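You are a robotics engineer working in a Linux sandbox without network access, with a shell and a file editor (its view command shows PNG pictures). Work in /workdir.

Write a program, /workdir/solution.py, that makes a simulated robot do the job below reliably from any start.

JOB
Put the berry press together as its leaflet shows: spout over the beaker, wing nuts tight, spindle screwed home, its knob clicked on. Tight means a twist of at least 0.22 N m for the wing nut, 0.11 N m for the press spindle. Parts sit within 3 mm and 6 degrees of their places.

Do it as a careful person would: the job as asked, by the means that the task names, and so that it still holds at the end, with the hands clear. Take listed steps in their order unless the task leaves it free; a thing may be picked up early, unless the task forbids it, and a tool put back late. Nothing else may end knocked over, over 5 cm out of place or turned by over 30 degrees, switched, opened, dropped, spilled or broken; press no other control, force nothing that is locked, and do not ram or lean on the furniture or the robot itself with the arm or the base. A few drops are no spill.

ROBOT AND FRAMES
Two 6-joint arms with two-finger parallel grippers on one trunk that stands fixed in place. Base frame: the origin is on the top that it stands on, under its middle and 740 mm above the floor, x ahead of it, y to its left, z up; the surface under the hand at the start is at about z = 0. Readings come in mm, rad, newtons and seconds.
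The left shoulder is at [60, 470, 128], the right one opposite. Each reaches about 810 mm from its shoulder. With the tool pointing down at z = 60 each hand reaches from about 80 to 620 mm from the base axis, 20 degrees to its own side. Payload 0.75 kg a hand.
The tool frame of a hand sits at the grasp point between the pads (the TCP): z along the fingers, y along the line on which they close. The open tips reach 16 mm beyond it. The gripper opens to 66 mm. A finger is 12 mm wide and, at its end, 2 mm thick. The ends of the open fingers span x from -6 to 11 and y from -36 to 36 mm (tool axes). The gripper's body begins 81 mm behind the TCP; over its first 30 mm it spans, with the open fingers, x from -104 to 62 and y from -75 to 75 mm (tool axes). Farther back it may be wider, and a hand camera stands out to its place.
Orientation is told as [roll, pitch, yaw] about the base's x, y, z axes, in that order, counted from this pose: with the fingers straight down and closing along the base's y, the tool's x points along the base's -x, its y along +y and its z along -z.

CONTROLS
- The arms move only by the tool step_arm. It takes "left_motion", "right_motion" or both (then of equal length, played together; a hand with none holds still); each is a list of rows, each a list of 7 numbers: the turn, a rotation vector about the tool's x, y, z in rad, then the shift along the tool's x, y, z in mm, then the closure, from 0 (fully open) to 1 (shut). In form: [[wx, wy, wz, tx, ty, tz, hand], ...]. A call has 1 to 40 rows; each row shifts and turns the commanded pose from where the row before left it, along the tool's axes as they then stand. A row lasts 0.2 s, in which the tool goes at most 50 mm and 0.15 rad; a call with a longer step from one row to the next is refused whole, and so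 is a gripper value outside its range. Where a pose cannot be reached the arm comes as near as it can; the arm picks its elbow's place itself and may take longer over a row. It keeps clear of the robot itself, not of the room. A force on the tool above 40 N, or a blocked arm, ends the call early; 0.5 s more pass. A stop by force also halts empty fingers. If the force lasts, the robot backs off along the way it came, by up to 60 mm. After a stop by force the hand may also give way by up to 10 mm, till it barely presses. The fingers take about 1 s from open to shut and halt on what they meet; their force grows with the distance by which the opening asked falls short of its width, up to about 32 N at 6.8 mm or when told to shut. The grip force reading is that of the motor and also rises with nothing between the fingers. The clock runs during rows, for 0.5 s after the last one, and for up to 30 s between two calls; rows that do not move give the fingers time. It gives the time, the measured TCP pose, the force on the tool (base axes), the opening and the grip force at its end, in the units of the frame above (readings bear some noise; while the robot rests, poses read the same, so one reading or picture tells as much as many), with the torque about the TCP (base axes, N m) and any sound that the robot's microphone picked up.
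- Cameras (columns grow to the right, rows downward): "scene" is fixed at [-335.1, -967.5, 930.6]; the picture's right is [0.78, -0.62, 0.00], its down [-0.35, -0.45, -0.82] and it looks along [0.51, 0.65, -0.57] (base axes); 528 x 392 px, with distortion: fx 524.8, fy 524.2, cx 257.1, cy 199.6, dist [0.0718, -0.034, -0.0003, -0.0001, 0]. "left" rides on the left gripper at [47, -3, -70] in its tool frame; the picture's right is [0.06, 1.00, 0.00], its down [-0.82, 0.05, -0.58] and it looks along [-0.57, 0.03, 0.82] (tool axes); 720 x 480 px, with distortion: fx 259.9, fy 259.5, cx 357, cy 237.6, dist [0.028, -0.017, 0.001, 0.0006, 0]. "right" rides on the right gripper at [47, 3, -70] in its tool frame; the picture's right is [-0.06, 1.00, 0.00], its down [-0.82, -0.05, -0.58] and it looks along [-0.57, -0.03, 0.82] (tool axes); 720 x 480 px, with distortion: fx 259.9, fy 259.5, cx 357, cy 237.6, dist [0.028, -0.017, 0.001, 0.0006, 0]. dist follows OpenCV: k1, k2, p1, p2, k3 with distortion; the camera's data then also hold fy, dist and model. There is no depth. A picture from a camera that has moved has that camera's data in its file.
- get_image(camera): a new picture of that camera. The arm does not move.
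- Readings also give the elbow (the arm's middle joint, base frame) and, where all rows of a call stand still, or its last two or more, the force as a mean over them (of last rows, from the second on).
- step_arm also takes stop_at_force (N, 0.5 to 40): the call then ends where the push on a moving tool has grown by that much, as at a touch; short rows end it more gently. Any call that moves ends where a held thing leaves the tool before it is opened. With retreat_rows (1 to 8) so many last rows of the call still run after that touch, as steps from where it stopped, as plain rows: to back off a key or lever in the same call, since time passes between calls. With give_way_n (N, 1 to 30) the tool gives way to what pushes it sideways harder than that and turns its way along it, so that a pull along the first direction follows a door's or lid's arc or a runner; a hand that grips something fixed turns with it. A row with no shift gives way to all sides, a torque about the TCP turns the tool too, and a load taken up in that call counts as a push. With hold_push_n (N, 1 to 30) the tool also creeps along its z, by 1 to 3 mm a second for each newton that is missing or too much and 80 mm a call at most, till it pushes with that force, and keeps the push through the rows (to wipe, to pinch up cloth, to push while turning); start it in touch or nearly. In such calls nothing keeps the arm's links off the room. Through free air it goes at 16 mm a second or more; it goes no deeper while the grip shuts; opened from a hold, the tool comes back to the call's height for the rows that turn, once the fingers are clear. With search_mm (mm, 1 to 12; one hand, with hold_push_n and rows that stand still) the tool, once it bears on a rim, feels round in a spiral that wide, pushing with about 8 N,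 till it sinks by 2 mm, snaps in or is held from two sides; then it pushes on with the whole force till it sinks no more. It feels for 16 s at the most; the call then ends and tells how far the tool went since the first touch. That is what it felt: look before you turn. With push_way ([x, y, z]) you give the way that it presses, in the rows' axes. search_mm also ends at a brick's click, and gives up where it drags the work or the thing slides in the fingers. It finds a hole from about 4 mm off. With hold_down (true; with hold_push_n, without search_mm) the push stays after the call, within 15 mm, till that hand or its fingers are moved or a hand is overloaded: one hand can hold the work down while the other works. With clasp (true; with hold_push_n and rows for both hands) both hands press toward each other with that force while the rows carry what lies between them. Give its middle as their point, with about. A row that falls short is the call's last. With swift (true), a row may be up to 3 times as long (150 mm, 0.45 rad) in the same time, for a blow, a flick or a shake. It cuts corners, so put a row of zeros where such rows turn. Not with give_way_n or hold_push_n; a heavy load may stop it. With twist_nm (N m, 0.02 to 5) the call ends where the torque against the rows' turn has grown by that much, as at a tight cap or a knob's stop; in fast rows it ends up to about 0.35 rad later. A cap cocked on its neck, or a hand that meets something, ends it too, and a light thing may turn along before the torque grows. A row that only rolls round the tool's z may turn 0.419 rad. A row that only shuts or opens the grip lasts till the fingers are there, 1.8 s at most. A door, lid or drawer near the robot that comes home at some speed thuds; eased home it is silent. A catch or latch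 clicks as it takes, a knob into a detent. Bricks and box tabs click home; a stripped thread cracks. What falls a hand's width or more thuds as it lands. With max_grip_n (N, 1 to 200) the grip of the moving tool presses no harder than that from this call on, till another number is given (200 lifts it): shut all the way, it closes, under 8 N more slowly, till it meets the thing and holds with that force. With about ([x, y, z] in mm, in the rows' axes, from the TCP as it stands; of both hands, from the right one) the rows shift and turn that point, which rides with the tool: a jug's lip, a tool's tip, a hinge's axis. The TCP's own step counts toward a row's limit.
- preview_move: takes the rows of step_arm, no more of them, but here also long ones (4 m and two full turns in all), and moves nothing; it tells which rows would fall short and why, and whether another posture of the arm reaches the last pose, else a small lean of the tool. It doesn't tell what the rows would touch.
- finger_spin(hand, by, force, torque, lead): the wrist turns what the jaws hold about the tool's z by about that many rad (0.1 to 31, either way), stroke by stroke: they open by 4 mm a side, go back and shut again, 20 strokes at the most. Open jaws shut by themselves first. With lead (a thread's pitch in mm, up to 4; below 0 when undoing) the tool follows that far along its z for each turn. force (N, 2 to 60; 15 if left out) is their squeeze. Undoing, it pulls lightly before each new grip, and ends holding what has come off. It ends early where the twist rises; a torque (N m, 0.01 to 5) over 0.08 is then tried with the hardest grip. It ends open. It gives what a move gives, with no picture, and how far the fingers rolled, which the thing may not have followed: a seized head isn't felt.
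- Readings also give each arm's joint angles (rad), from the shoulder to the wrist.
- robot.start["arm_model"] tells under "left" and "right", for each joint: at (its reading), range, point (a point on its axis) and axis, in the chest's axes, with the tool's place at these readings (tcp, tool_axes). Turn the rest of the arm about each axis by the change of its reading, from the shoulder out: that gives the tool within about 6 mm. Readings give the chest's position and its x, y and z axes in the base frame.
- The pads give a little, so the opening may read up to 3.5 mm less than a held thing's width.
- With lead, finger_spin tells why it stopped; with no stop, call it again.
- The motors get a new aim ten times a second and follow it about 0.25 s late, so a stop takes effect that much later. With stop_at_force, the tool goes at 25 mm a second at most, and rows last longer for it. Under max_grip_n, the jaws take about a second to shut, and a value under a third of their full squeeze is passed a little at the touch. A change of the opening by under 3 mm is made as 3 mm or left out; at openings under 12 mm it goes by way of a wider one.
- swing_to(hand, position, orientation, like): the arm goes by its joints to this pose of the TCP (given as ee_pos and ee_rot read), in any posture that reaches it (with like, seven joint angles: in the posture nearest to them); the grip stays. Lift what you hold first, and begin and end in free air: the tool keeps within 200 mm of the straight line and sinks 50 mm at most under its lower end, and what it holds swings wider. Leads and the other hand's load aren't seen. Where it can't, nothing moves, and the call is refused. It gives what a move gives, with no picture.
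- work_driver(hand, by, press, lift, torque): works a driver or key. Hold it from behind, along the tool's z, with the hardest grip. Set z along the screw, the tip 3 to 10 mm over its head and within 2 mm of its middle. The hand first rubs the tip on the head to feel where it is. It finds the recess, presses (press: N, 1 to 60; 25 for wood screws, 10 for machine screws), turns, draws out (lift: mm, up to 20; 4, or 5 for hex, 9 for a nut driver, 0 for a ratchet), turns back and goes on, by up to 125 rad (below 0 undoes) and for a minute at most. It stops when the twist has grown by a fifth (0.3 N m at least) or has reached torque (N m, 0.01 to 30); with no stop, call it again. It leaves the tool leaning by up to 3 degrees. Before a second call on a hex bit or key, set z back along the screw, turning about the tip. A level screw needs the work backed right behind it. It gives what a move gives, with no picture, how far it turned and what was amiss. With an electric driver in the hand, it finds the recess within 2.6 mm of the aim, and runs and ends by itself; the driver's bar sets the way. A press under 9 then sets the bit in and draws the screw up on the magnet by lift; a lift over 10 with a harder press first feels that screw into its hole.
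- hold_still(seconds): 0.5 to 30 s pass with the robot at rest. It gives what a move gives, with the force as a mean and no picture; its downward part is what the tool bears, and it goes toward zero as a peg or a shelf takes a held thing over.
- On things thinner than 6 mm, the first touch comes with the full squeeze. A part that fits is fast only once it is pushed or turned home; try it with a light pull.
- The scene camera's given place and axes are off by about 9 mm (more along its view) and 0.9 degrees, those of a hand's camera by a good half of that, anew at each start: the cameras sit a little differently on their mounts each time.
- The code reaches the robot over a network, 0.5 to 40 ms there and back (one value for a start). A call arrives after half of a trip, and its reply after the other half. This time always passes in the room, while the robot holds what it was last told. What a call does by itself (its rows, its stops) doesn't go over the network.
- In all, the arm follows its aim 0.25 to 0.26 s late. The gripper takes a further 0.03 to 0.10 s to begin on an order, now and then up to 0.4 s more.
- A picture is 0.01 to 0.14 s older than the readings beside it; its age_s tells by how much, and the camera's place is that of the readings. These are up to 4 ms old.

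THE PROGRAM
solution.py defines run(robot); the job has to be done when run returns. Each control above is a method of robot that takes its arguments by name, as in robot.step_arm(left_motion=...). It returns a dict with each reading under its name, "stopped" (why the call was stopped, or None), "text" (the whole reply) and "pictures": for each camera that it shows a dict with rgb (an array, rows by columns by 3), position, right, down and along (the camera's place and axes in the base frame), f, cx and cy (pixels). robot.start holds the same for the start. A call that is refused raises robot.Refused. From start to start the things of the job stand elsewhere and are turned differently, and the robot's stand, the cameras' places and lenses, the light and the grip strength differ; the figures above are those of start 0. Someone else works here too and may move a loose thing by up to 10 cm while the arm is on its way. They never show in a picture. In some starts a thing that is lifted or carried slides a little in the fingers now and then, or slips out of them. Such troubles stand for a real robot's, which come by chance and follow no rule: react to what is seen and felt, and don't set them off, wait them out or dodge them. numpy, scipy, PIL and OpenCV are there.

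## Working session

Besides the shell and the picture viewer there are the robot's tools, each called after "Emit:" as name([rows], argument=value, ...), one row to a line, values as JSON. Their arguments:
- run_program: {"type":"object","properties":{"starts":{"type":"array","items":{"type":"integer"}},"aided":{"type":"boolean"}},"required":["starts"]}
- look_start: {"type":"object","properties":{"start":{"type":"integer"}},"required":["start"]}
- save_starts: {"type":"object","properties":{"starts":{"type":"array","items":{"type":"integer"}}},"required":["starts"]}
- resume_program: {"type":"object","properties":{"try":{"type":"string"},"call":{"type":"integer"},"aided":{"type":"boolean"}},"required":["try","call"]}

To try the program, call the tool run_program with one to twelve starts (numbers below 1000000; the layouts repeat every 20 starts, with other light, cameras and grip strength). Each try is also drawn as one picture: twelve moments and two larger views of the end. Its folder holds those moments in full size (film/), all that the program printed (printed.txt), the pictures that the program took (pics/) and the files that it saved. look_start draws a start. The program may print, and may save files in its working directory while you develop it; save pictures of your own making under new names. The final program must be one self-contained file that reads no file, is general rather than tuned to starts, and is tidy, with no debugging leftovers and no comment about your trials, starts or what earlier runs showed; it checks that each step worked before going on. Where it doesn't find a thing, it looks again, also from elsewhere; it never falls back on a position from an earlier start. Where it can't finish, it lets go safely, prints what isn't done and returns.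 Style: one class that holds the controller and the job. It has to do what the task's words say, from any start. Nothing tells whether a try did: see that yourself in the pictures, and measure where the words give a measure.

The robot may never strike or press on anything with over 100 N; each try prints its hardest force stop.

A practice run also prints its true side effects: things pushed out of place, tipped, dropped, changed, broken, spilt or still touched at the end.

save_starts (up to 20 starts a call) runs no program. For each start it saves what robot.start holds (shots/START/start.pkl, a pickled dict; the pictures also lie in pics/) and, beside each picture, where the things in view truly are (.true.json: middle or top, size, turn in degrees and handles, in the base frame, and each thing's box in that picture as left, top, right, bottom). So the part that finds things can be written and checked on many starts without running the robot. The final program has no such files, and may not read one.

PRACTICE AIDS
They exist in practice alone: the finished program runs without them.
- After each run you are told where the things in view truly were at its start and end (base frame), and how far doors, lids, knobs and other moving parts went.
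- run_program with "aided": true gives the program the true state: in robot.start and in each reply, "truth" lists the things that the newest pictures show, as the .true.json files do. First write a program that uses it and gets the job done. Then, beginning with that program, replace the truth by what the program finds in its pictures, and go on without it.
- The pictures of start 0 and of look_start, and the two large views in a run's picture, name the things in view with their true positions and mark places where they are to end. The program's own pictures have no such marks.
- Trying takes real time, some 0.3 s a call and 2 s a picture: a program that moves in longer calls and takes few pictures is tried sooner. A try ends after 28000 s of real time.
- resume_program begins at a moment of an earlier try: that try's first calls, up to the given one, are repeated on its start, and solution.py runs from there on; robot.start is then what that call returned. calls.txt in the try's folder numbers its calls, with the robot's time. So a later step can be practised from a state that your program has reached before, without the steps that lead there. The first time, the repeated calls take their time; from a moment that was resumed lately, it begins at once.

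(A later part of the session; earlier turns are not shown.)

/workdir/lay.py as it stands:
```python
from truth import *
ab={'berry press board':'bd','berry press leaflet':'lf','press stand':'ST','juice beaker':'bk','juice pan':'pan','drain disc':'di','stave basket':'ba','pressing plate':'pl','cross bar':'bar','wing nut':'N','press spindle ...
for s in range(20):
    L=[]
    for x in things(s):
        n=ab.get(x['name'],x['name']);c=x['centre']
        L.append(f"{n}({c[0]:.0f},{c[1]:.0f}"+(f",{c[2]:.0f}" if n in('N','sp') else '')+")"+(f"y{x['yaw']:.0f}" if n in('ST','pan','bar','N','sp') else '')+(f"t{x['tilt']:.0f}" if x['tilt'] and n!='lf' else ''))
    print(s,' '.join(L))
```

```bash
cd /workdir; cat src/d_arm.py src/e_vision.py src/h_see.py
```

```text
# ---------------------------------------------------------------- arm kinematics
# Joint angles turn right-handed about z, y, y, x, y, x; at zero the upper arm stands upright and
# the forearm and the tool point ahead.

UPPER_ARM, FOREARM, HAND_LENGTH = np.array([59.55, 0, 300]), 300.0, 199.9
TOOL_AXES = np.array([[0, 0, 1.0], [0, 1, 0], [-1, 0, 0]])
OPEN = 66.0
DOWN = np.diag([-1.0, 1, -1])
JOINT_LOW = np.array([-3.0, -1.76, -1.47, -2.98, 0.25, -2.98])
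JOINT_HIGH = np.array([3.0, 1.16, 1.45, 2.98, 2.13, 2.98])


def chain(shoulder, q):
    """The tool's pose, and the direction of and a point on each joint's axis."""
    r1 = turn(q[0] * Z)
    r2 = r1 @ turn(q[1] * Y)
    r3 = r2 @ turn(q[2] * Y)
    r4 = r3 @ turn(q[3] * X)
    r6 = r4 @ turn(q[4] * Y) @ turn(q[5] * X)
    elbow = shoulder + r2 @ UPPER_ARM
    wrist = elbow + FOREARM * r3[:, 0]
    return (pose(wrist + HAND_LENGTH * r6[:, 0], r6 @ TOOL_AXES),
            np.array([Z, r1[:, 1], r1[:, 1], r3[:, 0], r4[:, 1], r6[:, 0]]),
            np.array([shoulder, shoulder, elbow, wrist, wrist, wrist]))


def joints_for(shoulder, T):
    """Joint angles for a tool pose, and the reach to spare (below 0: too far)."""
    wrist = T[:3, 3] - HAND_LENGTH * T[:3, 2] - shoulder
    upper, bend = np.linalg.norm(UPPER_ARM), np.arctan2(UPPER_ARM[0], UPPER_ARM[2])
    spare = upper + FOREARM - np.linalg.norm(wrist)
    d = np.clip(upper + FOREARM - spare, 50, upper + FOREARM - 1e-3)
    q1 = np.arctan2(wrist[1], wrist[0])
    q2 = (np.arctan2(np.hypot(*wrist[:2]), wrist[2]) - bend
          - np.arccos((upper ** 2 + d ** 2 - FOREARM ** 2) / (2 * upper * d)))
    q3 = np.pi / 2 + bend - np.arccos((upper ** 2 + FOREARM ** 2 - d ** 2) / (2 * upper * FOREARM))
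    m = (turn(q1 * Z) @ turn((q2 + q3) * Y)).T @ T[:3, :3] @ TOOL_AXES.T
    return np.array([q1, q2, q3, np.arctan2(m[1, 0], -m[2, 0]), np.arccos(np.clip(m[0, 0], -1, 1)),
                     np.arctan2(m[0, 1], m[0, 2])]), spare


def twists(axes, points):
    """Columns of (turn, shift at the origin) for turns about the given axes."""
    return np.vstack([axes.T, np.cross(points, axes).T])


def free_twists(axes, point):
    """Columns for three turns about a point and three shifts, all along the given axes."""
    return np.c_[twists(axes, np.tile(point, (3, 1))), np.vstack([np.zeros((3, 3)), axes.T])]



def reach_cost(q, spare):
    """How awkward a posture is; infinite beyond the arm's limits."""
    margin = np.minimum(q - JOINT_LOW, JOINT_HIGH - q).min()
    if spare < 6 or margin < 0:
        return np.inf
    return max(0, 1 - spare / 40) ** 2 + max(0, 1 - margin / 0.3) ** 2 + 0.05 * q[3] ** 2 + 0.02 * q[5] ** 2


def servo_lead(shoulder, q, way):
    """How far the motors' aim has to lie ahead of the soft joints, against friction and weight."""
    T, axes, points = chain(shoulder, q)
    lever = (axes * np.cross(T[:3, 3] - 110 * T[:3, 2] - points, -Z)).sum(1) / 100
    friction = np.array([0.16, 0.05 + 0.16 * abs(lever[1]), 0.38, 0.13, 0.14, 0.18])
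    return (way * friction - lever * [0, 0.25, 0.12, 0.55, 0.46, 0]) * DEG


def eased(count):
    """Fractions of a move that starts and ends gently."""
    return (1 - np.cos(np.pi * np.arange(1, count + 1) / count)) / 2

# ---------------------------------------------------------------- pictures

def project(view, points, camera=None):
    """Pixels and depths of base-frame points, and which of them lie in the picture."""
    p = apply(inv(view.camera if camera is None else camera), points)
    seen = (p[:, 2] > 5) & (abs(p[:, 0]) < 1.7 * p[:, 2]) & (abs(p[:, 1]) < 1.2 * p[:, 2])
    depth = np.where(seen, p[:, 2], 1e6)
    x, y = p[:, 0] / depth, p[:, 1] / depth
    k1, k2, p1, p2, k3 = view.dist
    r2 = x * x + y * y
    radial = 1 + r2 * (k1 + r2 * (k2 + r2 * k3))
    pixels = np.c_[x * radial + 2 * p1 * x * y + p2 * (r2 + 2 * x * x),
                   y * radial + p1 * (r2 + 2 * y * y) + 2 * p2 * x * y] * np.diag(view.K)[:2] + view.K[:2, 2]
    return pixels, depth, seen & (pixels > 2).all(1) & (pixels < np.array(view.rgb.shape[1::-1]) - 3).all(1)


def rays(view, pixels):
    """Unit rays in the camera's frame."""
    flat = cv2.undistortPoints(np.asarray(pixels, float).reshape(-1, 1, 2), view.K, view.dist).reshape(-1, 2)
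    return unit(np.c_[flat, np.ones(len(flat))])


def contrast_image(rgb):
    """Brightness and two colour differences; colour counts for more, since shadows have none."""
    r, g, b = np.moveaxis(rgb.astype(np.float32), 2, 0)
    return cv2.GaussianBlur(np.dstack([(r + g + b) / 3, 1.3 * (r - g), (r + g) / 2 - b]), (0, 0), 0.6)


def outline(view, body, T, others=(), spacing=3.0):
    """The edge samples of a shape that a view should show."""
    s, eye = body.samples, view.camera[:3, 3]
    to_eye = unit(apply(inv(T), eye) - s[:, :3])
    f1, f2 = (s[:, 6:9] * to_eye).sum(1), (s[:, 9:12] * to_eye).sum(1)
    rim = f1 * f2 < 0
    index = np.flatnonzero(rim | ((s[:, 13] > 0) & (np.minimum(f1, f2) > 0.05)))
    points = apply(T, s[index, :3])
    pixels, depth, seen = project(view, points)
    along = project(view, points + 0.05 * s[index, 3:6] @ T[:3, :3].T)[0] - pixels
    length = 20 * np.linalg.norm(along, axis=1) * s[index, 12]
    stride = np.maximum(1, spacing // np.maximum(length, 0.5)).astype(int)
    seen &= index % stride == 0
    seen[seen] = ~hidden(points[seen], eye, [(body, T), *others])
    return Record(index=index[seen], local=s[index[seen], :3], pixels=pixels[seen], rim=rim[index[seen]],
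                  normals=unit(along[seen]) @ [[0, 1], [-1, 0]],
                  weight=np.minimum(length * stride / 4, 1.5)[seen])


def find_edges(view, edges, reach, keep=4):
    """Adds the strongest colour steps across each sample: their offsets (px) and strengths (0 to 1)."""
    n = len(edges.pixels)
    edges.offsets, edges.strength = np.zeros((n, keep)), np.zeros((n, keep))
    if not n:
        return edges
    s = np.arange(-reach - 1, reach + 1.01, 0.5)
    across = edges.pixels[:, None] + s[:, None] * edges.normals[:, None]
    side = (edges.normals @ [[0, 1], [-1, 0]])[:, None]
    colours = sum(cv2.remap(view.contrast, (across + k * side).astype(np.float32), None, cv2.INTER_CUBIC,
                            borderMode=cv2.BORDER_REPLICATE) for k in (-1.5, 0, 1.5)) / 3
    step = np.linalg.norm(colours[:, 2:] - colours[:, :-2], axis=2)
    before, here, after = step[:, :-2], step[:, 1:-1], step[:, 2:]
    strength = np.where((here >= before) & (here > after), np.maximum(here - 2, 0) / (here + 4), 0)
    offsets = s[2:-2] + 0.25 * (before - after) / np.minimum(before - 2 * here + after, -1e-6)
    best = np.argsort(-strength * np.exp(-0.5 * (s[2:-2] / reach) ** 2), axis=1)[:, :keep]
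    edges.offsets, edges.strength = np.take_along_axis(offsets, best, 1), np.take_along_axis(strength, best, 1)
    return edges


def edge_equations(view, edges, T, sigma):
    """Normal equations for a twist of the shape against the camera, and how well its edges agree."""
    points = apply(T, edges.local)
    pixels, depth, _ = project(view, points)
    errors = edges.offsets - ((pixels - edges.pixels) * edges.normals).sum(1)[:, None]
    likely = edges.strength ** 2 * np.exp(-0.5 * (errors / sigma) ** 2)
    total = likely.sum(1)
    error = (likely * errors).sum(1) / (total + 1e-9)
    weight = edges.weight * total / (total + 0.12) / (0.7 + 0.25 * sigma ** 2)
    p = apply(inv(view.camera), points)
    slope = np.c_[edges.normals, -(edges.normals * p[:, :2]).sum(1) / depth] * (view.K[0, 0] / depth)[:, None]
    slope = slope @ view.camera[:3, :3].T
    J = np.c_[np.cross(points, slope), slope]
    agreement = (edges.strength * np.exp(-0.5 * (errors / 0.9) ** 2)).max(1, initial=0)
    return J.T @ (weight[:, None] * J), J.T @ (weight * error), agreement



def features(view):
    """Rays and descriptors of the picture's spots that are not on the fingers."""
    sift = cv2.SIFT_create(2500, contrastThreshold=0.015, enable_precise_upscale=True)
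    spots, descriptors = sift.detectAndCompute(cv2.cvtColor(view.rgb, cv2.COLOR_RGB2GRAY), None)
    directions = rays(view, [spot.pt for spot in spots])
    free = ~hidden(apply(view.camera, 300 * directions), view.camera[:3, 3], view.fingers)
    return directions[free], np.sqrt(descriptors / descriptors.sum(1, keepdims=True))[free]


def shared_rays(first, second):
    """Pairs of rays that two pictures' features have in common."""
    (a, da), (b, db) = first, second
    likeness = da @ db.T
    rows, best = np.arange(len(a)), likeness.argmax(1)
    top, mutual = likeness[rows, best], likeness.argmax(0)[best] == rows
    likeness[rows, best] = 0
    good = mutual & (1 - top < 0.55 * (1 - likeness.max(1)))
    a, b = a[good], b[best[good]]
    if len(a) < 12:
        return a[:0], b[:0]
    fitting = cv2.findEssentialMat(a[:, :2] / a[:, 2:], b[:, :2] / b[:, 2:], np.eye(3), cv2.RANSAC, 0.999, 0.005)[1]
    keep = np.flatnonzero(fitting) if fitting is not None and fitting.sum() >= 12 else rows[:0]
    keep = keep[::len(keep) // 100 + 1]
    return a[keep], b[keep]


def ray_equations(match, sigma):
    """Normal equations for a twist of the first camera that makes shared rays meet."""
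    A, B = match.first.camera, match.second.camera
    a, b, base = match.a @ A[:3, :3].T, match.b @ B[:3, :3].T, A[:3, 3] - B[:3, 3]
    scale = match.first.K[0, 0] / np.linalg.norm(np.c_[np.cross(base, a), np.cross(base, b)], axis=1)
    normal = np.cross(a, b)
    error = normal @ base * scale
    J = np.c_[np.cross(A[:3, 3], normal) + np.cross(a, np.cross(b, base)), normal] * scale[:, None]
    weight = 1 / (0.4 * sigma ** 2 + error ** 2)
    return J.T @ (weight[:, None] * J), -J.T @ (weight * error)

    # ------------------------------------------------------------ seeing

    def look(self, arm):
        picture = self.robot.get_image(camera=arm.name)["pictures"][arm.name]
        rgb = np.ascontiguousarray(picture["rgb"], np.uint8)
        view = Record(arm=arm, rgb=rgb, contrast=contrast_image(rgb), dist=np.array(picture["dist"], float),
                      K=np.array([[picture["f"], 0, picture["cx"]], [0, picture["fy"], picture["cy"]], [0, 0, 1]]),
                      read=self.read_joints(arm), noise=arm.noise, opening=self.width(arm))
        self.locate_view(view)
        if arm.held:
            arm.held.pose = view.tool @ arm.held.in_hand
        return view

    def locate_view(self, view):
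        arm = view.arm
        view.tool, axes, points = chain(arm.shoulder, view.read + arm.offsets + view.noise)
        view.twists, view.camera = twists(axes, points), view.tool @ arm.mount
        view.fingers = [(self.shapes["finger"], view.tool @ pose(side * (view.opening / 2 - 0.5) * Y, np.diag([1, side, 1])))
                        for side in (1, -1)]

    def edges_of(self, view, thing, reach):
        others = self.bodies([thing, self.things.get("board")]) + view.fingers
        return find_edges(view, outline(view, thing.shape, thing.pose, others), reach)

    def adjust(self, views, doubts, sigmas=(4, 2, 1.2, 0.8), matches=(), noise=0.15 * DEG):
        """Fits things and cameras to the edges in the views; with matches, also the arms' calibration.

        doubts lists (thing, spread): how far it may turn about and shift along the base axes. A
        thing that is mounted or held moves along with the stand or the hand. Each thing gets a
        score, the share of its edges that were found, and the views' joint errors are corrected.
        """
        spreads, values = [], []

        def unknowns(spread, value=np.zeros(6)):
            spreads.append(np.broadcast_to(spread, 6))
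            values.append(value)
            return slice(6 * len(values) - 6, 6 * len(values))

        for view in views:
            view.slot = unknowns(noise, view.noise)
        slots = {thing.name: unknowns(spread) for thing, spread in doubts}
        calibrated = [(arm, unknowns(3 * DEG, arm.offsets), unknowns([0.5 * DEG] * 3 + [5] * 3, arm.mount_error))
                      for arm in self.arms if matches]
        x, stiffness = np.concatenate(values), np.concatenate(spreads) ** -2.0

        def camera_motion(view):
            J = np.zeros((6, len(x)))
            J[:, view.slot] = view.twists
            for arm, offsets, mount in calibrated:
                if arm is view.arm:
                    J[:, offsets], J[:, mount] = view.twists, free_twists(view.camera[:3, :3].T, view.camera[:3, 3])
            return J

        def thing_motion(thing):
            J = np.zeros((6, len(x)))
            for mover in (thing, thing.base):
                if mover is not None and mover.name in slots:
                    J[:, slots[mover.name]] = free_twists(np.eye(3), apply(mover.pose, mover.shape.middle))
            return J + sum(camera_motion(view) for view in views if view.arm.held is thing)

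        for sigma in sigmas:
            sights = [(view, thing, self.edges_of(view, thing, int(2 * sigma + 2))) for view in views for thing, _ in doubts]
            for _ in range(3):
                H, g = np.diag(stiffness), -stiffness * x
                cameras = {id(view): camera_motion(view) for view in views}
                motions = {name: thing_motion(thing) for name, thing in self.things.items() if thing.base or name in slots}
                terms = [(motions[thing.name] - cameras[id(view)], *edge_equations(view, edges, thing.pose, sigma)[:2])
                         for view, thing, edges in sights if len(edges.local)]
                terms += [(cameras[id(match.first)] - cameras[id(match.second)], *ray_equations(match, sigma)) for match in matches]
                for J, h, b in terms:
                    H += J.T @ h @ J
                    g += J.T @ b
                step = np.linalg.solve(H, g)
                x = x + step
                for name, J in motions.items():
                    thing, twist = self.things[name], J @ step
                    middle = apply(thing.pose, thing.shape.middle)
                    thing.pose = shifted(turned(thing.pose, twist[:3], middle), twist[3:] + np.cross(twist[:3], middle))
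                for arm, offsets, mount in calibrated:
                    arm.offsets, arm.mount_error = x[offsets], x[mount]
                    arm.mount = arm.mount @ pose(step[mount][3:], turn(step[mount][:3]))
                for view in views:
                    view.noise = x[view.slot]
                    self.locate_view(view)
        variance = np.diag(np.linalg.inv(H))
        for thing, _ in doubts:
            found = [(edges.weight @ edge_equations(view, edges, thing.pose, 1)[2], edges.weight.sum())
                     for view, seen, edges in sights if seen is thing and len(edges.local)]
            agreeing, thing.evidence = np.sum([(0, 0), *found], 0)
            thing.score, thing.spread = agreeing / (thing.evidence + 3), np.sqrt(variance[slots[thing.name]])

    def observe(self, arm, doubts, sigmas=(4, 2, 1.2, 0.8)):
        """Takes a picture and corrects the things, the hand and what it holds by it."""
        view = self.look(arm)
        self.adjust([view], doubts, sigmas)
        arm.noise = view.noise
        if arm.held:
            arm.held.in_hand = inv(view.tool) @ arm.held.pose
        return view
```

```bash
cd /workdir; cat src/f_control.py src/g_plan.py
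```

```text
class Trouble(Exception):
    """A step did not work as planned."""


class PressJob:
    """The controller of both arms and the job that they do."""

    def __init__(self, robot):
        self.robot, self.reading = robot, robot.start
        self.shapes = make_shapes()
        self.arms = [self.new_arm("left", 1), self.new_arm("right", -1)]
        self.things = {}
        self.views, self.matches = [], []

    def new_arm(self, name, side):
        """An arm's state. Its joint offsets and its camera's mount are calibrated from pictures."""
        picture = self.robot.start["pictures"][name]
        rot = Rotation.from_euler("xyz", self.reading[name + "_ee_rot"]).as_matrix() @ DOWN
        camera = Rotation.from_matrix(np.c_[picture["right"], picture["down"], picture["along"]]).as_matrix()
        return Record(name=name, side=side, shoulder=np.array([60, 470 * side, 128.0]),
                      signs=np.array([-side, 1, 1, -side, 1, -side]), offsets=np.zeros(6),
                      mount=pose([47.2, -2.84 * side, -70], rot.T @ camera), mount_error=np.zeros(6), aim=None, goal=None,
                      way=np.zeros(6), lead=np.zeros((2, 6)), noise=np.zeros(6), closure=0.0, held=None)

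    # ------------------------------------------------------------ moving

    def call(self, arm, control, **arguments):
        self.reading = getattr(self.robot, control)(**arguments)
        arm.noise = np.zeros(6)
        return self.reading["stopped"]

    def read_joints(self, arm):
        angles = np.array(self.reading[arm.name + "_joint angles"])
        return angles[[0, 1, 3, 4, 5, 6]] * arm.signs - [0, 0, np.pi / 2, 0, 0, 0]

    def joints(self, arm):
        return self.read_joints(arm) + arm.offsets + arm.noise

    def tool(self, arm):
        return chain(arm.shoulder, self.joints(arm))[0]

    def goal(self, arm):
        return chain(arm.shoulder, arm.goal)[0]

    def width(self, arm):
        return self.reading[arm.name + "_width"]

    def aim_for(self, arm, q):
        learned = (arm.lead[0] * (1 - arm.way) + arm.lead[1] * (1 + arm.way)) / 2
        return chain(arm.shoulder, q - arm.offsets + learned + servo_lead(arm.shoulder, q, arm.way))[0]

    def rebase(self, arm):
        """Takes up the arm's present pose after a stop, which sets its command to that pose."""
        arm.goal, arm.way = self.joints(arm), np.zeros(6)
        arm.aim = chain(arm.shoulder, self.read_joints(arm))[0]

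    def sync(self, arm):
        """Sets the commanded pose, on which all rows build, to the pose that the arm has."""
        self.rebase(arm)
        arm.aim = self.aim_for(arm, arm.goal)
        try:
            self.call(arm, "swing_to", hand=arm.name, position=arm.aim[:3, 3].tolist(),
                      orientation=Rotation.from_matrix(arm.aim[:3, :3] @ DOWN).as_euler("xyz").tolist(),
                      like=list(self.reading[arm.name + "_joint angles"]))
        except self.robot.Refused:
            self.rebase(arm)

    def play(self, arm, path, rest=1, **options):
        """Follows a path of true joint angles. Returns why it was stopped, if it was."""
        rows = []
        for q in path:
            arm.way = np.clip(arm.way + (q - arm.goal) / 0.0008, -1, 1)
            aim = self.aim_for(arm, q)
            count = int(max(np.divide(gap(arm.aim, aim), (48, 0.145)))) + 1
            for left in range(count, 0, -1):
                following = between(arm.aim, aim, 1 / left)
                step = inv(arm.aim) @ following
                rows.append([*turn_vector(step), *step[:3, 3], arm.closure])
                arm.aim = following
            arm.goal = q
        rows += [[0] * 6 + [arm.closure]] * rest
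        for first in range(0, len(rows), 40):
            motion = np.array(rows[first:first + 40], float).tolist()
            stopped = self.call(arm, "step_arm", **{arm.name + "_motion": motion}, **options)
            if stopped:
                self.rebase(arm)
                return stopped
        if max(np.divide(gap(self.tool(arm), self.goal(arm)), (25, 7 * DEG))) > 1:
            self.sync(arm)
            return "it fell short of its aim"
        return None

    def sweep(self, arm, start, end, pace=1.0):
        """The path from one set of joint angles to another."""
        marks = [chain(arm.shoulder, q)[0] for q in np.linspace(start, end, 6)]
        rows = sum(max(np.divide(gap(a, b), (30, 0.09))) for a, b in zip(marks, marks[1:]))
        return [start + s * (end - start) for s in eased(int(rows / pace) + 2)]

    def line(self, arm, start, end, step=12.0):
        """The path on which the tool goes straight from one pose to another."""
        rows = int(max(np.divide(gap(start, end), (step, step / 200)))) + 2
        path = [joints_for(arm.shoulder, between(start, end, s)) for s in eased(rows)]
        if min(spare for _, spare in path) < -2 or abs(np.diff([q for q, _ in path], axis=0)).max() > 1:
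            raise Trouble("a straight move is out of reach")
        return [q for q, _ in path]

    def follow(self, arm, path, **options):
        stopped = self.play(arm, path, **options)
        if stopped:
            raise Trouble(f"the {arm.name} arm was stopped: {stopped}")

    def slide(self, arm, T, step=12.0, free=True):
        """Moves the tool straight to a pose. Free moves teach how far each motor has to lead its joint."""
        start = arm.goal = self.joints(arm)
        self.follow(arm, self.line(arm, self.goal(arm), T, step))
        if free:
            miss, moved = arm.goal - self.joints(arm), self.joints(arm) - start
            telling = (abs(arm.way) == 1) & ((moved * arm.way > 0.1 * DEG) | (miss * arm.way > 0))
            arm.lead = np.clip(arm.lead + telling * miss * (0.5 + 0.25 * np.outer((-1, 1), arm.way)), -1.5 * DEG, 1.5 * DEG)

    def settle(self, arm, within=1.0, point=(0, 0, 0), tries=4):
        T = self.goal(arm)
        for _ in range(tries):
            if np.linalg.norm(apply(self.tool(arm), point) - apply(T, point)) < within:
                break
            self.slide(arm, T)

    def set_opening(self, arm, opening, force=200):
        arm.closure = float(np.clip(1 - opening / OPEN, 0, 1))
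        self.play(arm, [], rest=2 if opening else 4, max_grip_n=force)

    # ------------------------------------------------------------ planning

    def bodies(self, without=()):
        return [(thing.shape, thing.pose) for thing in self.things.values()
                if thing.pose is not None and not any(thing is other for other in without)]

    def room(self, without=()):
        """A distance grid of all that can be hit. Table and board lie a little lower in it, so
        that the fingertips may come close to them."""
        cell, origin, size = 4.0, np.array([-100, -660, -12.0]), np.array([220, 330, 115])
        grid = np.tile(np.minimum(origin[2] + cell * np.arange(size[2]) + SUNK, 60).astype(np.float32), (*size[:2], 1))
        for body, T in self.bodies(without) + [(self.shapes["robot"], pose())]:
            T = shifted(T, -SUNK * Z) if body is self.shapes["board"] else T
            skin = apply(T, body.skin)
            low = np.clip((skin.min(0) - 48 - origin) // cell, 0, size).astype(int)
            high = np.clip((skin.max(0) + 52 - origin) // cell, 0, size).astype(int)
            part = grid[low[0]:high[0], low[1]:high[1], low[2]:high[2]]
            nodes = origin + cell * (low + np.indices(part.shape).reshape(3, -1).T)
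            np.minimum(part, distance_to(body, apply(inv(T), nodes)).reshape(part.shape), out=part)
        return Record(grid=grid, origin=origin, cell=cell)

    def finger_points(self, opening):
        one = self.shapes["finger"].skin + opening / 2 * Y
        return np.vstack([one, one * [1, -1, 1]])

    def hand_points(self, opening, load=None):
        """Points on the hand and what it holds, each with the extra room that it needs."""
        fingers, palm = self.finger_points(opening), self.shapes["palm"].skin
        parts = [np.c_[fingers, np.clip((10 - fingers[:, 2]) / 20, 0, 3)], np.c_[palm, np.full(len(palm), 5)]]
        if load is not None:
            parts.append(np.c_[apply(load.in_hand, load.shape.skin), np.zeros(len(load.shape.skin))])
        return np.vstack(parts)

    def above_support(self, T, opening):
        """The tool pose, raised if need be so that the fingertips clear the table and the board."""
        points, board = apply(T, self.finger_points(opening)), self.things["board"]
        free = min(points[:, 2].min(), distance_to(board.shape, apply(inv(board.pose), points)).min())
        return shifted(T, max(1.2 - free, 0) * Z)

    def clearance(self, room, arm, path, hand):
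        """The least distance of the hand and the forearm from the room along a path."""
        points = []
        for q in path:
            T, _, joints = chain(arm.shoulder, q)
            points += [np.c_[apply(T, hand[:, :3]), hand[:, 3]], np.c_[np.linspace(*joints[2:4], 8), np.full(8, 38)]]
        points = np.vstack(points)
        return (np.minimum(distance_to(room, points[:, :3]), points[:, 2] + SUNK) - points[:, 3]).min()

    def route(self, arm, end, room):
        """A free path to the given joint angles: direct, or by way of raised postures."""
        hand, start = self.hand_points(self.width(arm), arm.held), arm.goal
        near = [self.clearance(room, arm, [q], hand) - 1.5 for q in (start, end)]

        def free(a, b):
            path = self.sweep(arm, a, b, 0.6)
            for q in path[len(path) // 2:] + path[:len(path) // 2]:
                need = min(ROUTE_MARGIN, *(room_there + 60 * abs(q - there).max() for room_there, there in zip(near, (start, end))))
                if self.clearance(room, arm, [q], hand) < need:
                    return False
            return True

        def raised(q, by):
            T = chain(arm.shoulder, q)[0]
            inward = unit((arm.shoulder - T[:3, 3]) * [1, 1, 0])
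            for back in (0, 30, 60, 100, 150):
                q_up, spare = joints_for(arm.shoulder, shifted(T, by * Z + back * inward))
                if spare > 10:
                    break
            return np.clip(q_up, JOINT_LOW, JOINT_HIGH)

        def detours():
            yield []
            for by in (40, 90, 150, 220):
                yield from ([raised((start + end) / 2, by)], [raised(start, by)], [raised(end, by)],
                            [raised(start, by), raised(end, by)])
            random = np.random.default_rng(0)
            for _ in range(200):
                yield [raised(q + random.normal(0, 0.2, 6), random.uniform(30, 250)) for q in (start, end)]

        for stops in detours():
            legs = list(zip([start] + stops, stops + [end]))
            if all(free(a, b) for a, b in legs):
                return [q for a, b in legs for q in self.sweep(arm, a, b)]
        raise Trouble(f"no free way for the {arm.name} arm")

    def travel(self, arm, T, room=None):
        arm.lead = np.zeros((2, 6))
        self.follow(arm, self.route(arm, joints_for(arm.shoulder, T)[0], room or self.room([arm.held])))

    def park(self, arm):
        T = pose([250, 480 * arm.side, 290], DOWN)
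        if gap(self.goal(arm), T)[0] > 20:
            self.travel(arm, T)

    def holds(self, kind, most=90):
        """The poses that the tool can have in a part's frame while it holds the part."""
        for spot, lean, side in product(KINDS[kind].grips, range(-most, most + 1, 5), (1, -1)):
            if lean % 10 and abs(lean) > 45:
                continue
            y, z = side * spot.across, turn(lean * DEG * spot.across) @ -Z
            T = pose(spot.at - (16 - spot.depth) * z, np.c_[np.cross(y, z), y, z])
            body = self.shapes[kind]
            if all(distance_to(body, apply(T, self.finger_points(w))).min() > least
                   for w, least in ((spot.width + 1, -1.5), (min(spot.width + 10, OPEN), 0.8))):
                yield Record(tool=T, width=spot.width, lean=abs(lean) * DEG)

    def best_access(self, arm, room, tools, opening, lift, limit=np.inf):
        """Of several tool poses, the best one at which the hand can come, close or open, and go.
        It comes or goes along its own axis with open fingers, and straight up by the given lift."""
        rated = []
        for T in tools:
            stations = [joints_for(arm.shoulder, S) for S in (T, shifted(T, lift * Z), shifted(T, -BACK_OFF * T[:3, 2]))]
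            if abs(np.ptp([q for q, _ in stations], axis=0)).max() < 1:
                rated.append((np.mean([reach_cost(*s) for s in stations]), T, [q for q, _ in stations]))
        best, hand = Record(cost=limit, tool=None), self.hand_points(opening)
        for cost, T, (there, above, behind) in sorted(rated, key=lambda item: item[0]):
            if cost >= best.cost:
                break
            free = self.clearance(room, arm, [there], hand)
            if free >= MARGIN:
                free = min(free, self.clearance(room, arm, [above, behind, (there + above) / 2, (there + behind) / 2], hand))
                cost += max(0, 1 - (free - MARGIN) / 6)
            if free >= MARGIN and cost < best.cost:
                best = Record(cost=cost, tool=T)
        return best

    def plan_move(self, thing, source, target, lift, room, arms=None):
        """The best arm and grip to take a part from one pose to another, or None."""
        kind, best = KINDS[thing.kind], None
        for hold in sorted(self.holds(thing.kind), key=lambda hold: hold.lean):
            for arm in arms or self.arms:
                limit = (best.cost if best else np.inf) - hold.lean ** 2
                picks = [source @ pose(rot=turn(a * Z)) @ hold.tool for a in kind.pick_yaws]
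                pick = self.best_access(arm, room, picks, min(hold.width + 2 * PICK_PLAY, OPEN), PICK_LIFT, limit)
                if pick.tool is None:
                    continue
                tilt = angle(pick.tool[:3, 2], -Z) ** 2
                places = [target @ pose(rot=turn(a * Z)) @ hold.tool for a in kind.yaws]
                place = self.best_access(arm, room, places, min(hold.width + 2 * PLACE_PLAY, OPEN), lift, limit - pick.cost - tilt)
                if place.tool is not None:
                    best = Record(arm=arm, width=hold.width, pick=inv(source) @ pick.tool, place=inv(target) @ place.tool,
                                  cost=hold.lean ** 2 + tilt + pick.cost + place.cost)
        return best
```

```bash
cd /workdir; cat dev0.py devh.py exp10.py t14.py t21.py; python3 lay.py | head -70
```

```text
# offline helpers: a job with true poses from the saved starts
from lib import *
import pickle,time
from truth import things as true_things
np.set_printoptions(precision=2,suppress=True,linewidth=170)
NAMES={'berry press board':'board','berry press leaflet':'leaflet','press stand':'stand','juice beaker':'beaker','juice pan':'pan','drain disc':'disc','stave basket':'basket','pressing plate':'plate','cross bar':'bar','wing nut':'nut','press spindle':'spindle','spindle knob':'knob','spindle block':'block'}
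def true_pose(t,S):
    k=NAMES[t['name']];yaw,tilt=t['yaw']*DEG,t['tilt']*DEG
    R=turn(yaw*Z)
    if k in('nut','spindle'): R=R@turn(tilt*X)
    mid={'stand':[0,-30,99.5],'pan':[0,-15,10.5],'knob':[0,0,11.5]}.get(k,S[k].middle)
    return pose(np.array(t['centre'])-R@mid,R)
def offline(s,job=None):
    start=pickle.load(open(f'/workdir/shots/{s}/start.pkl','rb'))
    job=job or PressJob(Record(start=start));job.things={}
    for t in true_things(s):
        k=NAMES[t['name']]
        if k in job.shapes:
            n=k if k not in job.things else k+'2'
            job.things[n]=Record(name=n,kind=k,shape=job.shapes[k],pose=true_pose(t,job.shapes))
    return job
import glob
def surveyed(s,pick=None):
    start,data,truth=pickle.load(open(sorted(glob.glob(f'/workdir/runs/*_start{s}/survey.pkl'))[-1],'rb'))
    job=PressJob(Record(start=start));n=len(data)//2
    for i,d in enumerate(data):
        if pick is not None and i%n not in pick: continue
        rgb=cv2.imdecode(d['rgb'],1);v=Record(arm=job.arms[d['arm']=='right'],rgb=rgb,contrast=contrast_image(rgb),K=d['K'],dist=d['dist'],read=d['read'],noise=np.zeros(6),opening=d['opening'])
        job.locate_view(v);job.views.append(v)
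    return job,truth
def calibrated(s):
    job,truth=surveyed(s,[0,1,4,5,6,7,8,9,10]);A,N,M=pickle.load(open(f'/workdir/cal/{s}.pkl','rb'))
    for a,x in zip(job.arms,A): a.offsets,a.mount,a.mount_error=x
    for v,n in zip(job.views,N): v.noise=n;job.locate_view(v)
    job.matches=[Record(first=job.views[i],second=job.views[j],a=a,b=b) for i,j,a,b in M]
    T=[]
    for t in truth+true_things(s):
        if t['name'] in NAMES and not any(u['name']==t['name'] and np.linalg.norm(np.subtract(u['centre'],t['centre']))<10 for u in T): T.append(t)
    return job,T


# ======== development harness
import pickle,os,sys,time
np.set_printoptions(precision=2,suppress=True,linewidth=200)
LOG=open('log.txt','a')
def P(*a): print(*a,file=LOG,flush=True)
class Proxy:
    def __init__(s,robot,n=0): s.r=robot;s.start=robot.start;s.Refused=robot.Refused;s.n=n;s.truth=robot.start.get('truth');s.f=open('replies.txt','a')
    def __getattr__(s,k):
        def f(**a):
            r=getattr(s.r,k)(**a);s.n+=1
            if r.get('truth'): s.truth=r['truth']
            h=a.get('hand') or ('left' if 'left_motion' in a else 'right')
            d={x:(len(y) if x.endswith('motion') else y) for x,y in a.items() if x not in('position','orientation')}
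            extra=[l for l in r['text'].split('\n') if not l.startswith(('left','right','chest','time_s'))] if k!='get_image' else ''
            print(s.n,k,d,r.get('time_s'),r.get(h+'_ee_pos'),r.get(h+'_ee_rot'),'F',r.get(h+'_ft_force'),'T',r.get(h+'_wrist_torque'),'w',r.get(h+'_width'),r.get(h+'_gripper_force'),extra,file=s.f,flush=True)
            return r
        return f
def save_state(job,tag):
    d={k:v for k,v in vars(job).items() if k not in('robot','shapes')}
    for t in job.things.values(): t.shape=None
    pickle.dump((job.robot.n,d),open(f'state_{tag}.pkl','wb'))
    for t in job.things.values(): t.shape=job.shapes[t.kind]
    P('== state',tag,'call',job.robot.n)
def load_state(cls,robot,path):
    n,d=pickle.load(open(path,'rb'));job=cls.__new__(cls);vars(job).update(d);job.robot=Proxy(robot,n);job.shapes=make_shapes()
    for t in job.things.values(): t.shape=job.shapes[t.kind]
    return job
def show_truth(job,*names):
    for t in job.robot.truth or []:
        if any(n in t['name'] for n in names): P('   truth',t['name'],t['centre'],t['yaw'],t['tilt'],{k:v for k,v in t.items() if k not in('name','centre','yaw','tilt','size','box','foot_top_z')})
def known_start0(job):
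    _,PO,_=pickle.load(open('/workdir/geo.pkl','rb'));x=pickle.load(open('/workdir/cams46.pkl','rb'))[1]
    for arm,y in zip(job.arms,(x[18:],x[:18])): arm.offsets=y[:6].copy();arm.mount=arm.mount@pose(y[9:12],turn(y[6:9]))
    for n,T in PO.items(): job.things[n]=Record(name=n,kind=n,shape=job.shapes[n],pose=T)
    job.shapes['leaflet']=shape(hull([(x,y,z) for x,z in((515,0),(710,0),(710,265),(660,265)) for y in(30,460)]),cell=8)
    job.things['leaflet']=Record(name='leaflet',kind='leaflet',shape=job.shapes['leaflet'],pose=pose())
_ms=make_shapes
def make_shapes():
    S=_ms();S.setdefault('leaflet',shape(hull([(x,y,z) for x,z in((515,0),(710,0),(710,265),(660,265)) for y in(30,460)]),cell=8));return S
def err(job,arm):
    D=job.tool(arm)@inv(job.goal(arm));return job.tool(arm)[:3,3]-job.goal(arm)[:3,3],turn_vector(D)/DEG
def snap(job,arm,*names):
    job.robot.get_image(camera=arm.name);show_truth(job,*names)
def blind_pick(job,th,plan,room):
    arm=plan.arm
    for a in job.arms:
        if a is not arm: job.park(a)
    op=min(plan.width+2*PICK_PLAY,OPEN);T=job.above_support(th.pose@plan.pick,op)
    job.travel(arm,shifted(T,-BACK_OFF*T[:3,2]),job.room());job.set_opening(arm,op);job.settle(arm);P('pre',*err(job,arm),job.width(arm))
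    job.slide(arm,shifted(T,-6*T[:3,2]),8);P('near',*err(job,arm));job.nudge(arm);job.slide(arm,T,4);P('at',*err(job,arm));job.settle(arm,1.2);P('at',*err(job,arm))
    job.set_opening(arm,0,KINDS[th.kind].force);P('shut',job.width(arm),job.reading[arm.name+'_gripper_force'],*err(job,arm))
    th.in_hand=inv(T)@th.pose;arm.held=th
    job.slide(arm,shifted(T,PICK_LIFT*Z),8);P('lifted',job.width(arm),*err(job,arm));snap(job,arm,th.kind)
    c=apply(job.tool(arm)@th.in_hand,th.shape.middle);P('   expect',c)
def blind_place(job,th,plan,G,lift,contact,room,release=True):
    arm=plan.arm;T=G@plan.place;pt=th.in_hand[:3,3]
    job.travel(arm,shifted(T,lift*Z),room);P('hover',*err(job,arm));job.slide(arm,shifted(T,(contact+4)*Z),6);P('low',*err(job,arm));job.settle(arm,.8,pt,5);P('low',*err(job,arm));snap(job,arm,th.kind)
    P('   expect',apply(job.tool(arm)@th.in_hand,th.shape.middle))
    job.slide(arm,shifted(T,-3*Z),3);P('down',*err(job,arm),job.reading[arm.name+'_ft_force']);snap(job,arm,th.kind)
    if release: blind_release(job,th,plan,G)
def blind_release(job,th,plan,G):
    arm=plan.arm
    job.slide(arm,job.tool(arm),3)
    job.set_opening(arm,min(plan.width+2*PLACE_PLAY,OPEN));arm.held=None;th.pose=G
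    T=job.goal(arm);job.slide(arm,shifted(T,-BACK_OFF*T[:3,2]),8);snap(job,arm,th.kind,'stand');P('   want',apply(G,th.shape.middle))
def draw(job,view,names,sc=1):
    im=cv2.resize(view.rgb[...,::-1],None,fx=sc,fy=sc,interpolation=cv2.INTER_CUBIC)
    for n in names:
        th=job.things[n]
        if th.pose is None: continue
        e=job.edges_of(view,th,3)
        if not len(e.local): continue
        for x,a in zip(e.pixels,edge_equations(view,e,th.pose,1)[2]): cv2.circle(im,(int(((x[0]+.5)*sc-.5)*16),int(((x[1]+.5)*sc-.5)*16)),12,(0,255,0) if a>.4 else (255,0,255),-1,cv2.LINE_AA,4)
    return im
def sp(rot,tr,yaw=None,z=None): return np.array([rot*DEG,rot*DEG,(rot if yaw is None else yaw)*DEG,tr,tr,tr if z is None else z])
def rel(job,th):
    D=inv(job.things['stand'].pose)@th.pose;return f"{th.name} {D[:3,3]} tilt {angle(D[:3,2],Z)/DEG:.1f} yaw {np.arctan2(D[1,0],D[0,0])/DEG:.1f} sc {getattr(th,'score',0):.2f} ev {getattr(th,'evidence',0):.0f}"
def obs(job,arm,doubts,tag=None,sig=(4,2,1.2,.8)):
    v=job.observe(arm,[(job.things[n],s) for n,s in doubts.items()],sig)
    for n in doubts: P('   ',rel(job,job.things[n]))
    if tag: cv2.imwrite(f'o_{job.robot.n:03d}_{tag}.png',draw(job,v,doubts))
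    return v
STAND=sp(.1,1.5,.4,.3)
def vpick(job,th,p,sig=(4,2,1.2,.8),d0=sp(3,3,5,1)):
    arm=p.arm
    for a in job.arms:
        if a is not arm: job.park(a)
    op=min(p.width+2*PICK_PLAY,OPEN);T=job.above_support(th.pose@p.pick,op)
    job.travel(arm,shifted(T,-BACK_OFF*T[:3,2]),job.room());job.set_opening(arm,op)
    obs(job,arm,{th.name:d0},'pre',sig);show_truth(job,th.kind);P(apply(th.pose,th.shape.middle))
    T=job.above_support(th.pose@p.pick,op)
    job.slide(arm,shifted(T,-8*T[:3,2]),8);job.settle(arm,1);obs(job,arm,{th.name:sp(1,1)},'near');T=job.above_support(th.pose@p.pick,op);job.slide(arm,T,4);P('at',*err(job,arm))
    job.set_opening(arm,0,KINDS[th.kind].force);P('shut',job.width(arm),job.reading[arm.name+'_gripper_force'],*err(job,arm))
    th.in_hand=inv(T)@th.pose;arm.held=th
    job.slide(arm,shifted(T,PICK_LIFT*Z),8);obs(job,arm,{th.name:sp(6,3)},'held');show_truth(job,th.kind)
def vplace(job,th,p,G,lift,low,zs,room,others):
    arm=p.arm;st=job.things['stand'];at=(inv(st.pose)@G)[:3,3]*[1,1,0]
    def target():
        D=inv(st.pose)@job.goal(arm)@th.in_hand
        return st.pose@pose(at,turn(upright(D[:3,2],Z))@D[:3,:3])@inv(th.in_hand)
    job.travel(arm,shifted(G@p.place,lift*Z),room)
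    obs(job,arm,{th.name:sp(4,2),**others},'hover');show_truth(job,th.kind)
    job.slide(arm,shifted(target(),(low+2)*Z),6)
    for k in range(4):
        obs(job,arm,{th.name:sp(1,.5),**others},'low');show_truth(job,th.kind)
        T=shifted(target(),low*Z);e=(T@th.in_hand)[:3,3]-th.pose[:3,3];P('e',e)
        if np.linalg.norm(e[:2])<.7: break
        arm.goal=joints_for(arm.shoulder,T)[0];job.nudge(arm)
    for z in zs:
        job.slide(arm,shifted(target(),z*Z),2);P('z',z,*err(job,arm),job.reading[arm.name+'_ft_force'],sound(job));obs(job,arm,{th.name:sp(2,1),**others},'down');show_truth(job,th.kind)
def sound(job): return [l for l in job.reading['text'].split('\n') if not l.startswith(('left','right','chest','time_s'))]
def tz(job,arm): return round(job.tool(arm)[:3,2]@job.reading[arm.name+'_wrist_torque'],2)
SURVEY=np.array([(6,-20,3,9,114,8),(8,-5,-15,6,104,-1),(-3,-1,-10,10,111,81),(8,-55,32,8,68,6),(0,-57,30,37,89,-47),(43,-4,-10,19,102,44),(37,8,-27,9,96,36),(52,9,-29,7,95,-31),(39,14,-37,1,115,-101),(38,-9,-4,-2,101,-42),(52,1,-24,-14,115,91),(40,-12,-32,1,115,21)])*DEG
def run(robot):
    robot=Proxy(robot);job=PressJob(robot);data=[];truth={}
    for arm in job.arms:
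        job.sync(arm);T=job.goal(arm)
        job.slide(arm,shifted(T,50*Z+40*unit((arm.shoulder-T[:3,3])*[1,1,0])),free=False)
        job.follow(arm,job.sweep(arm,arm.goal,SURVEY[0]*[-arm.side,1,1,-arm.side,1,-arm.side]))
    for arm in job.arms:
        for q in SURVEY:
            q=q*[-arm.side,1,1,-arm.side,1,-arm.side]
            s=job.play(arm,job.sweep(arm,arm.goal,q,1.3),rest=2);v=job.look(arm);P(s,*err(job,arm))
            data.append(dict(arm=arm.name,rgb=cv2.imencode('.png',v.rgb)[1],K=v.K,dist=v.dist,read=v.read,opening=v.opening))
            for t in robot.truth: truth[t['name'],tuple(t['centre'])]=t
        job.follow(arm,job.sweep(arm,arm.goal,SURVEY[0]*[-arm.side,1,1,-arm.side,1,-arm.side],1.3))
    start=dict(robot.start);start['pictures']={k:{a:b for a,b in p.items() if a!='rgb'} for k,p in start['pictures'].items()}
    pickle.dump((start,data,list(truth.values())),open('survey.pkl','wb'))
    if abs(start['left_ee_pos'][0]-396.4)>.5 or abs(start['right_ee_pos'][0]-356)>.5: return
    rng=np.random.default_rng(1)
    for T0 in (pose([370,-90,290],turn(-15*DEG*Y)@DOWN),pose([230,-300,140],DOWN)):
        job.follow(arm,job.sweep(arm,arm.goal,joints_for(arm.shoulder,T0)[0]));arm.lead*=0;P('new',*err(job,arm))
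        for k in range(30):
            T=shifted(T0,rng.normal(0,1.5,3)-(k%5)*4*Z);q0=job.joints(arm);job.slide(arm,T,4)
            P(k,err(job,arm)[0],'want',(arm.goal-q0)/DEG,'miss',(arm.goal-job.joints(arm))/DEG,'c-q',(joints_for(arm.shoulder,arm.aim)[0]-job.joints(arm))/DEG)
from dev0 import *
def calibrate(job):
    spots=[features(v) for v in job.views]
    job.matches=[]
    for (a,fa),(b,fb) in combinations(zip(job.views,spots),2):
        if a.camera[:3,2]@b.camera[:3,2]>.3:
            ra,rb=shared_rays(fa,fb)
            if len(ra): job.matches.append(Record(first=a,second=b,a=ra,b=rb))
    job.adjust(job.views,[],(20,10,5,2,1,.8),job.matches,noise=.1*DEG)
if __name__=='__main__':
  x=pickle.load(open('cams46.pkl','rb'))[1]
  for y in(x[18:],x[:18]): print('known',y[:6]/DEG,y[6:9]/DEG,y[9:12])
  for pick in (None,[0,1,4,5,6,7,8,9,10],[0,1,4,5,6,8,9],[0,1,5,6,9]):
    t=time.time();job,truth=surveyed(0,pick);calibrate(job)
    print(pick,len(job.matches),sum(len(m.a) for m in job.matches),sum(m.first.arm is not m.second.arm for m in job.matches),'%.1fs'%(time.time()-t),np.std([v.noise for v in job.views],0)/DEG)
    for a in job.arms: print('     ',a.offsets/DEG,a.mount_error[:3]/DEG,a.mount_error[3:])
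from dev0 import *
from mont import mont
def draw(job,view,names,sc=1):
    im=cv2.resize(view.rgb[...,::-1],None,fx=sc,fy=sc,interpolation=cv2.INTER_CUBIC)
    for n in names:
        th=job.things[n]
        if th.pose is None: continue
        e=job.edges_of(view,th,3)
        if not len(e.local): continue
        for x,a in zip(e.pixels,edge_equations(view,e,th.pose,1)[2]): cv2.circle(im,(int(((x[0]+.5)*sc-.5)*16),int(((x[1]+.5)*sc-.5)*16)),14,(0,255,0) if a>.4 else (255,0,255),-1,cv2.LINE_AA,4)
    return im
if __name__=='__main__':
  face=shape(prism([(0,-210),(297,-210),(297,210),(0,210)],-2,0,step=8),cell=4)
  for s in (0,5,12,8):
    job,truth=calibrated(s);t=[t for t in truth if 'leaflet' in t['name']][0];print(t)
    B=pose([*t['centre'][:2],0],turn((t['yaw']+90)*DEG*Z))
    th=job.things['leaflet']=Record(name='leaflet',kind='leaflet',shape=face,pose=B@pose([-96,0,0],turn(-63*DEG*Y)),base=None)
    job.adjust(job.views,[(th,[.2,.2,.2,30,30,30])],(16,10,6,4,2,1.2,.8),noise=.03*DEG)
    print(th.score,apply(inv(B)@th.pose,[(0,-210,0),(0,210,0),(297,210,0),(297,-210,0)]).round(1).tolist())
    if s==0: mont([draw(job,job.views[i],['leaflet']) for i in (1,2,7,8,15,16)],'v/m.png',2,True,1.1)
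0 bd(347,-73) lf(614,246) bar(325,-308)y-90 di(256,135) bk(240,273) pan(407,122)y-90 sp(349,249,21)y-83t80 ST(342,-73)y-90 pl(479,-420) bl(441,239) kn(232,-306) ba(422,-258) N(505,-19,11)y-161t72 N(205,-89,17)y126t90
1 bd(332,-14) lf(610,280) bar(319,-250)y-88 di(209,161) bk(259,326) pan(385,183)y-88 sp(415,301,58)y-88 ST(327,-14)y-88 pl(454,-325) bl(415,301) kn(238,-346) ba(414,-196) N(200,-145,17)y97t90 N(204,-239,17)y118t90
2 lf(607,225) bar(322,-381)y-88t5 di(194,101) bk(172,334)t16 pan(381,171)y-88 sp(327,328,19)y107t71 ST(235,-65)y2t1 pl(454,-312) bl(412,289) kn(198,-357) ba(409,-208) N(272,-242,17)y84t90 N(274,-321,17)y84t90
3 bd(280,26) lf(559,336) bar(257,-209)y-90 di(148,197) bk(208,386)t22 pan(341,221)y-90 sp(302,333,21)y157t80 ST(275,26)y-90 pl(440,-309)t13 bl(376,338) kn(159,-266) ba(354,-159) N(139,-69,17)y104t90 N(184,-210,17)y8t90
4 lf(615,274) bar(318,-255)y-90 di(181,327)t12 bk(298,338)t24 pan(400,175)y-90 sp(377,280,21)y61t80 ST(335,-20)y-90 pl(409,-379)t15 bl(435,292) kn(185,-366)t17 ba(473,-213) N(183,-257,9)y60t90 N(259,-315,17)y4t90
5 bd(340,80) lf(610,380) bar(318,-155)y-90 di(214,337) bk(229,444)t17 pan(393,283)y-84 sp(353,379,21)y131t80 ST(335,80)y-90 pl(412,-251) bl(435,392) kn(178,-260)t14 ba(448,-106) N(179,174,11)y125 N(230,-186,17)y-167t90
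6 bd(327,61) lf(595,412) bar(344,-236)y-82 di(244,222) bk(235,398) pan(384,256)y-89 sp(185,221,19)y117t98 ST(322,60)y-89 pl(434,-235) bl(417,374) kn(205,-259) ba(440,-119) N(193,-169,17)y-105t90 N(252,-194,17)y-159t90
7 bd(288,22) lf(562,357) bar(261,-213)y-91 di(149,193) bk(300,353) pan(353,215)y-91 sp(390,332,58)y-91 ST(283,22)y-91 pl(414,-285) bl(390,332) kn(182,-276) ba(359,-165) N(145,-68,17)y-171t90 N(411,14,17)y-92t90
8 bd(331,35) lf(608,368) bar(337,-324)y98t5 di(235,226) bk(294,396)t20 pan(388,231)y-89 sp(379,368,20)y84t75 ST(326,35)y-89 pl(302,-138) bl(421,349) kn(196,-275) ba(410,-148) N(393,-277,17)y-94t90 N(210,-180,17)y-54t90
9 bd(316,-1) lf(615,267) bar(276,-234)y-94 di(187,201) bk(280,328) pan(391,189)y-94 sp(188,301,19)y172t71 ST(308,-6)y84 pl(453,-342)t12 bl(435,303) kn(363,-351) ba(393,-218) N(219,-242,17)y0t90 N(470,-117,9)y96t132
10 bd(342,-88) lf(619,269) bar(308,-414)y-86 di(256,101) bk(248,246) pan(400,107)y-90 sp(202,174,21)y-155t80 ST(337,-88)y-90 pl(413,-398) bl(435,224) kn(191,-388)t19 ba(419,-273) N(197,-151,17)y98t90 N(202,-313,17)y93t90
11 bd(333,141) lf(610,430) bar(306,-94)y-91 di(214,314) bk(265,419) pan(398,334)y-91 sp(372,466,21)y117t78 ST(328,141)y-91 pl(432,-205) bl(435,451) kn(197,-200) ba(404,-46) N(168,174,11)y89 N(468,39,17)y80t90
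12 bd(333,80) lf(618,370) bar(318,-156)y-88 di(243,267) bk(235,364) pan(387,276)y-88 sp(324,420,21)y140t80 ST(328,79)y-88 pl(493,101)t14 bl(419,394) kn(180,-182)t15 ba(413,-103) N(252,-103,17)y-145t90 N(205,1,17)y84t90
13 bd(329,34) bar(303,-290)y113 di(185,215) bk(260,378) pan(389,229)y-90 sp(395,489,13)y141t80 ST(262,37)y87 pl(423,-255) bl(424,345) kn(197,-291) ba(465,-144) N(468,42,17)y-86t90 N(340,-113,17)y-117t90
14 lf(620,222) bar(291,-346)y-91 di(215,80) bk(182,183)t19 pan(403,109)y-91 sp(389,257,19)y87t71 ST(335,-85)y-91 pl(466,-420) bl(440,225) kn(222,-425) ba(399,-276) N(359,-384,17)y25t90 N(200,-331,17)y147t90
15 bd(340,80) lf(615,373) bar(298,-165)y-89 di(248,249) bk(198,410) pan(400,275)y-90 sp(357,393,21)y43t80 ST(335,80)y-90 pl(506,-264)t11 bl(435,392) kn(181,-128)t15 ba(415,-105) N(180,120,11)y-144t117 N(206,-225,17)y177t90
16 bd(339,77) lf(611,367) bar(309,-212)y-73 di(501,35)t11 bk(176,168)t22 pan(341,273)y105 sp(476,159,21)y81t78 ST(334,77)y-88 pl(494,-236) bl(424,392) kn(182,-94)t14 ba(436,-103) N(225,-159,17)y15t90 N(200,-235,17)y-83t90
17 bd(333,27) lf(605,312) bar(308,-208)y-91 di(208,195) bk(179,309)t25 pan(396,221)y-91 sp(472,321,24)y83t89 ST(328,27)y-91 pl(434,-333)t15 bl(432,338) kn(199,-317) ba(406,-159) N(184,-215,17)y-171t90 N(255,-241,17)y-112t90
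18 bd(280,-35) lf(560,280) bar(270,-345)y-88 di(136,148) bk(173,299) pan(332,163)y-88 sp(298,277,21)y-104t80 ST(275,-35)y-88 pl(427,-335) bl(362,281) kn(246,-192) ba(363,-216) N(324,-300,17)y65t90 N(152,-149,17)y-76t90
19 bd(281,-23) lf(564,269) bar(149,-252)y145 di(137,163) bk(205,303) pan(336,173)y-89 sp(430,13,15)y-168t90 ST(276,-24)y-89 pl(404,-324) bl(368,291) kn(194,-380)t19 ba(361,-206) N(143,-110,17)y111t90 N(315,-295,17)y63t90
```

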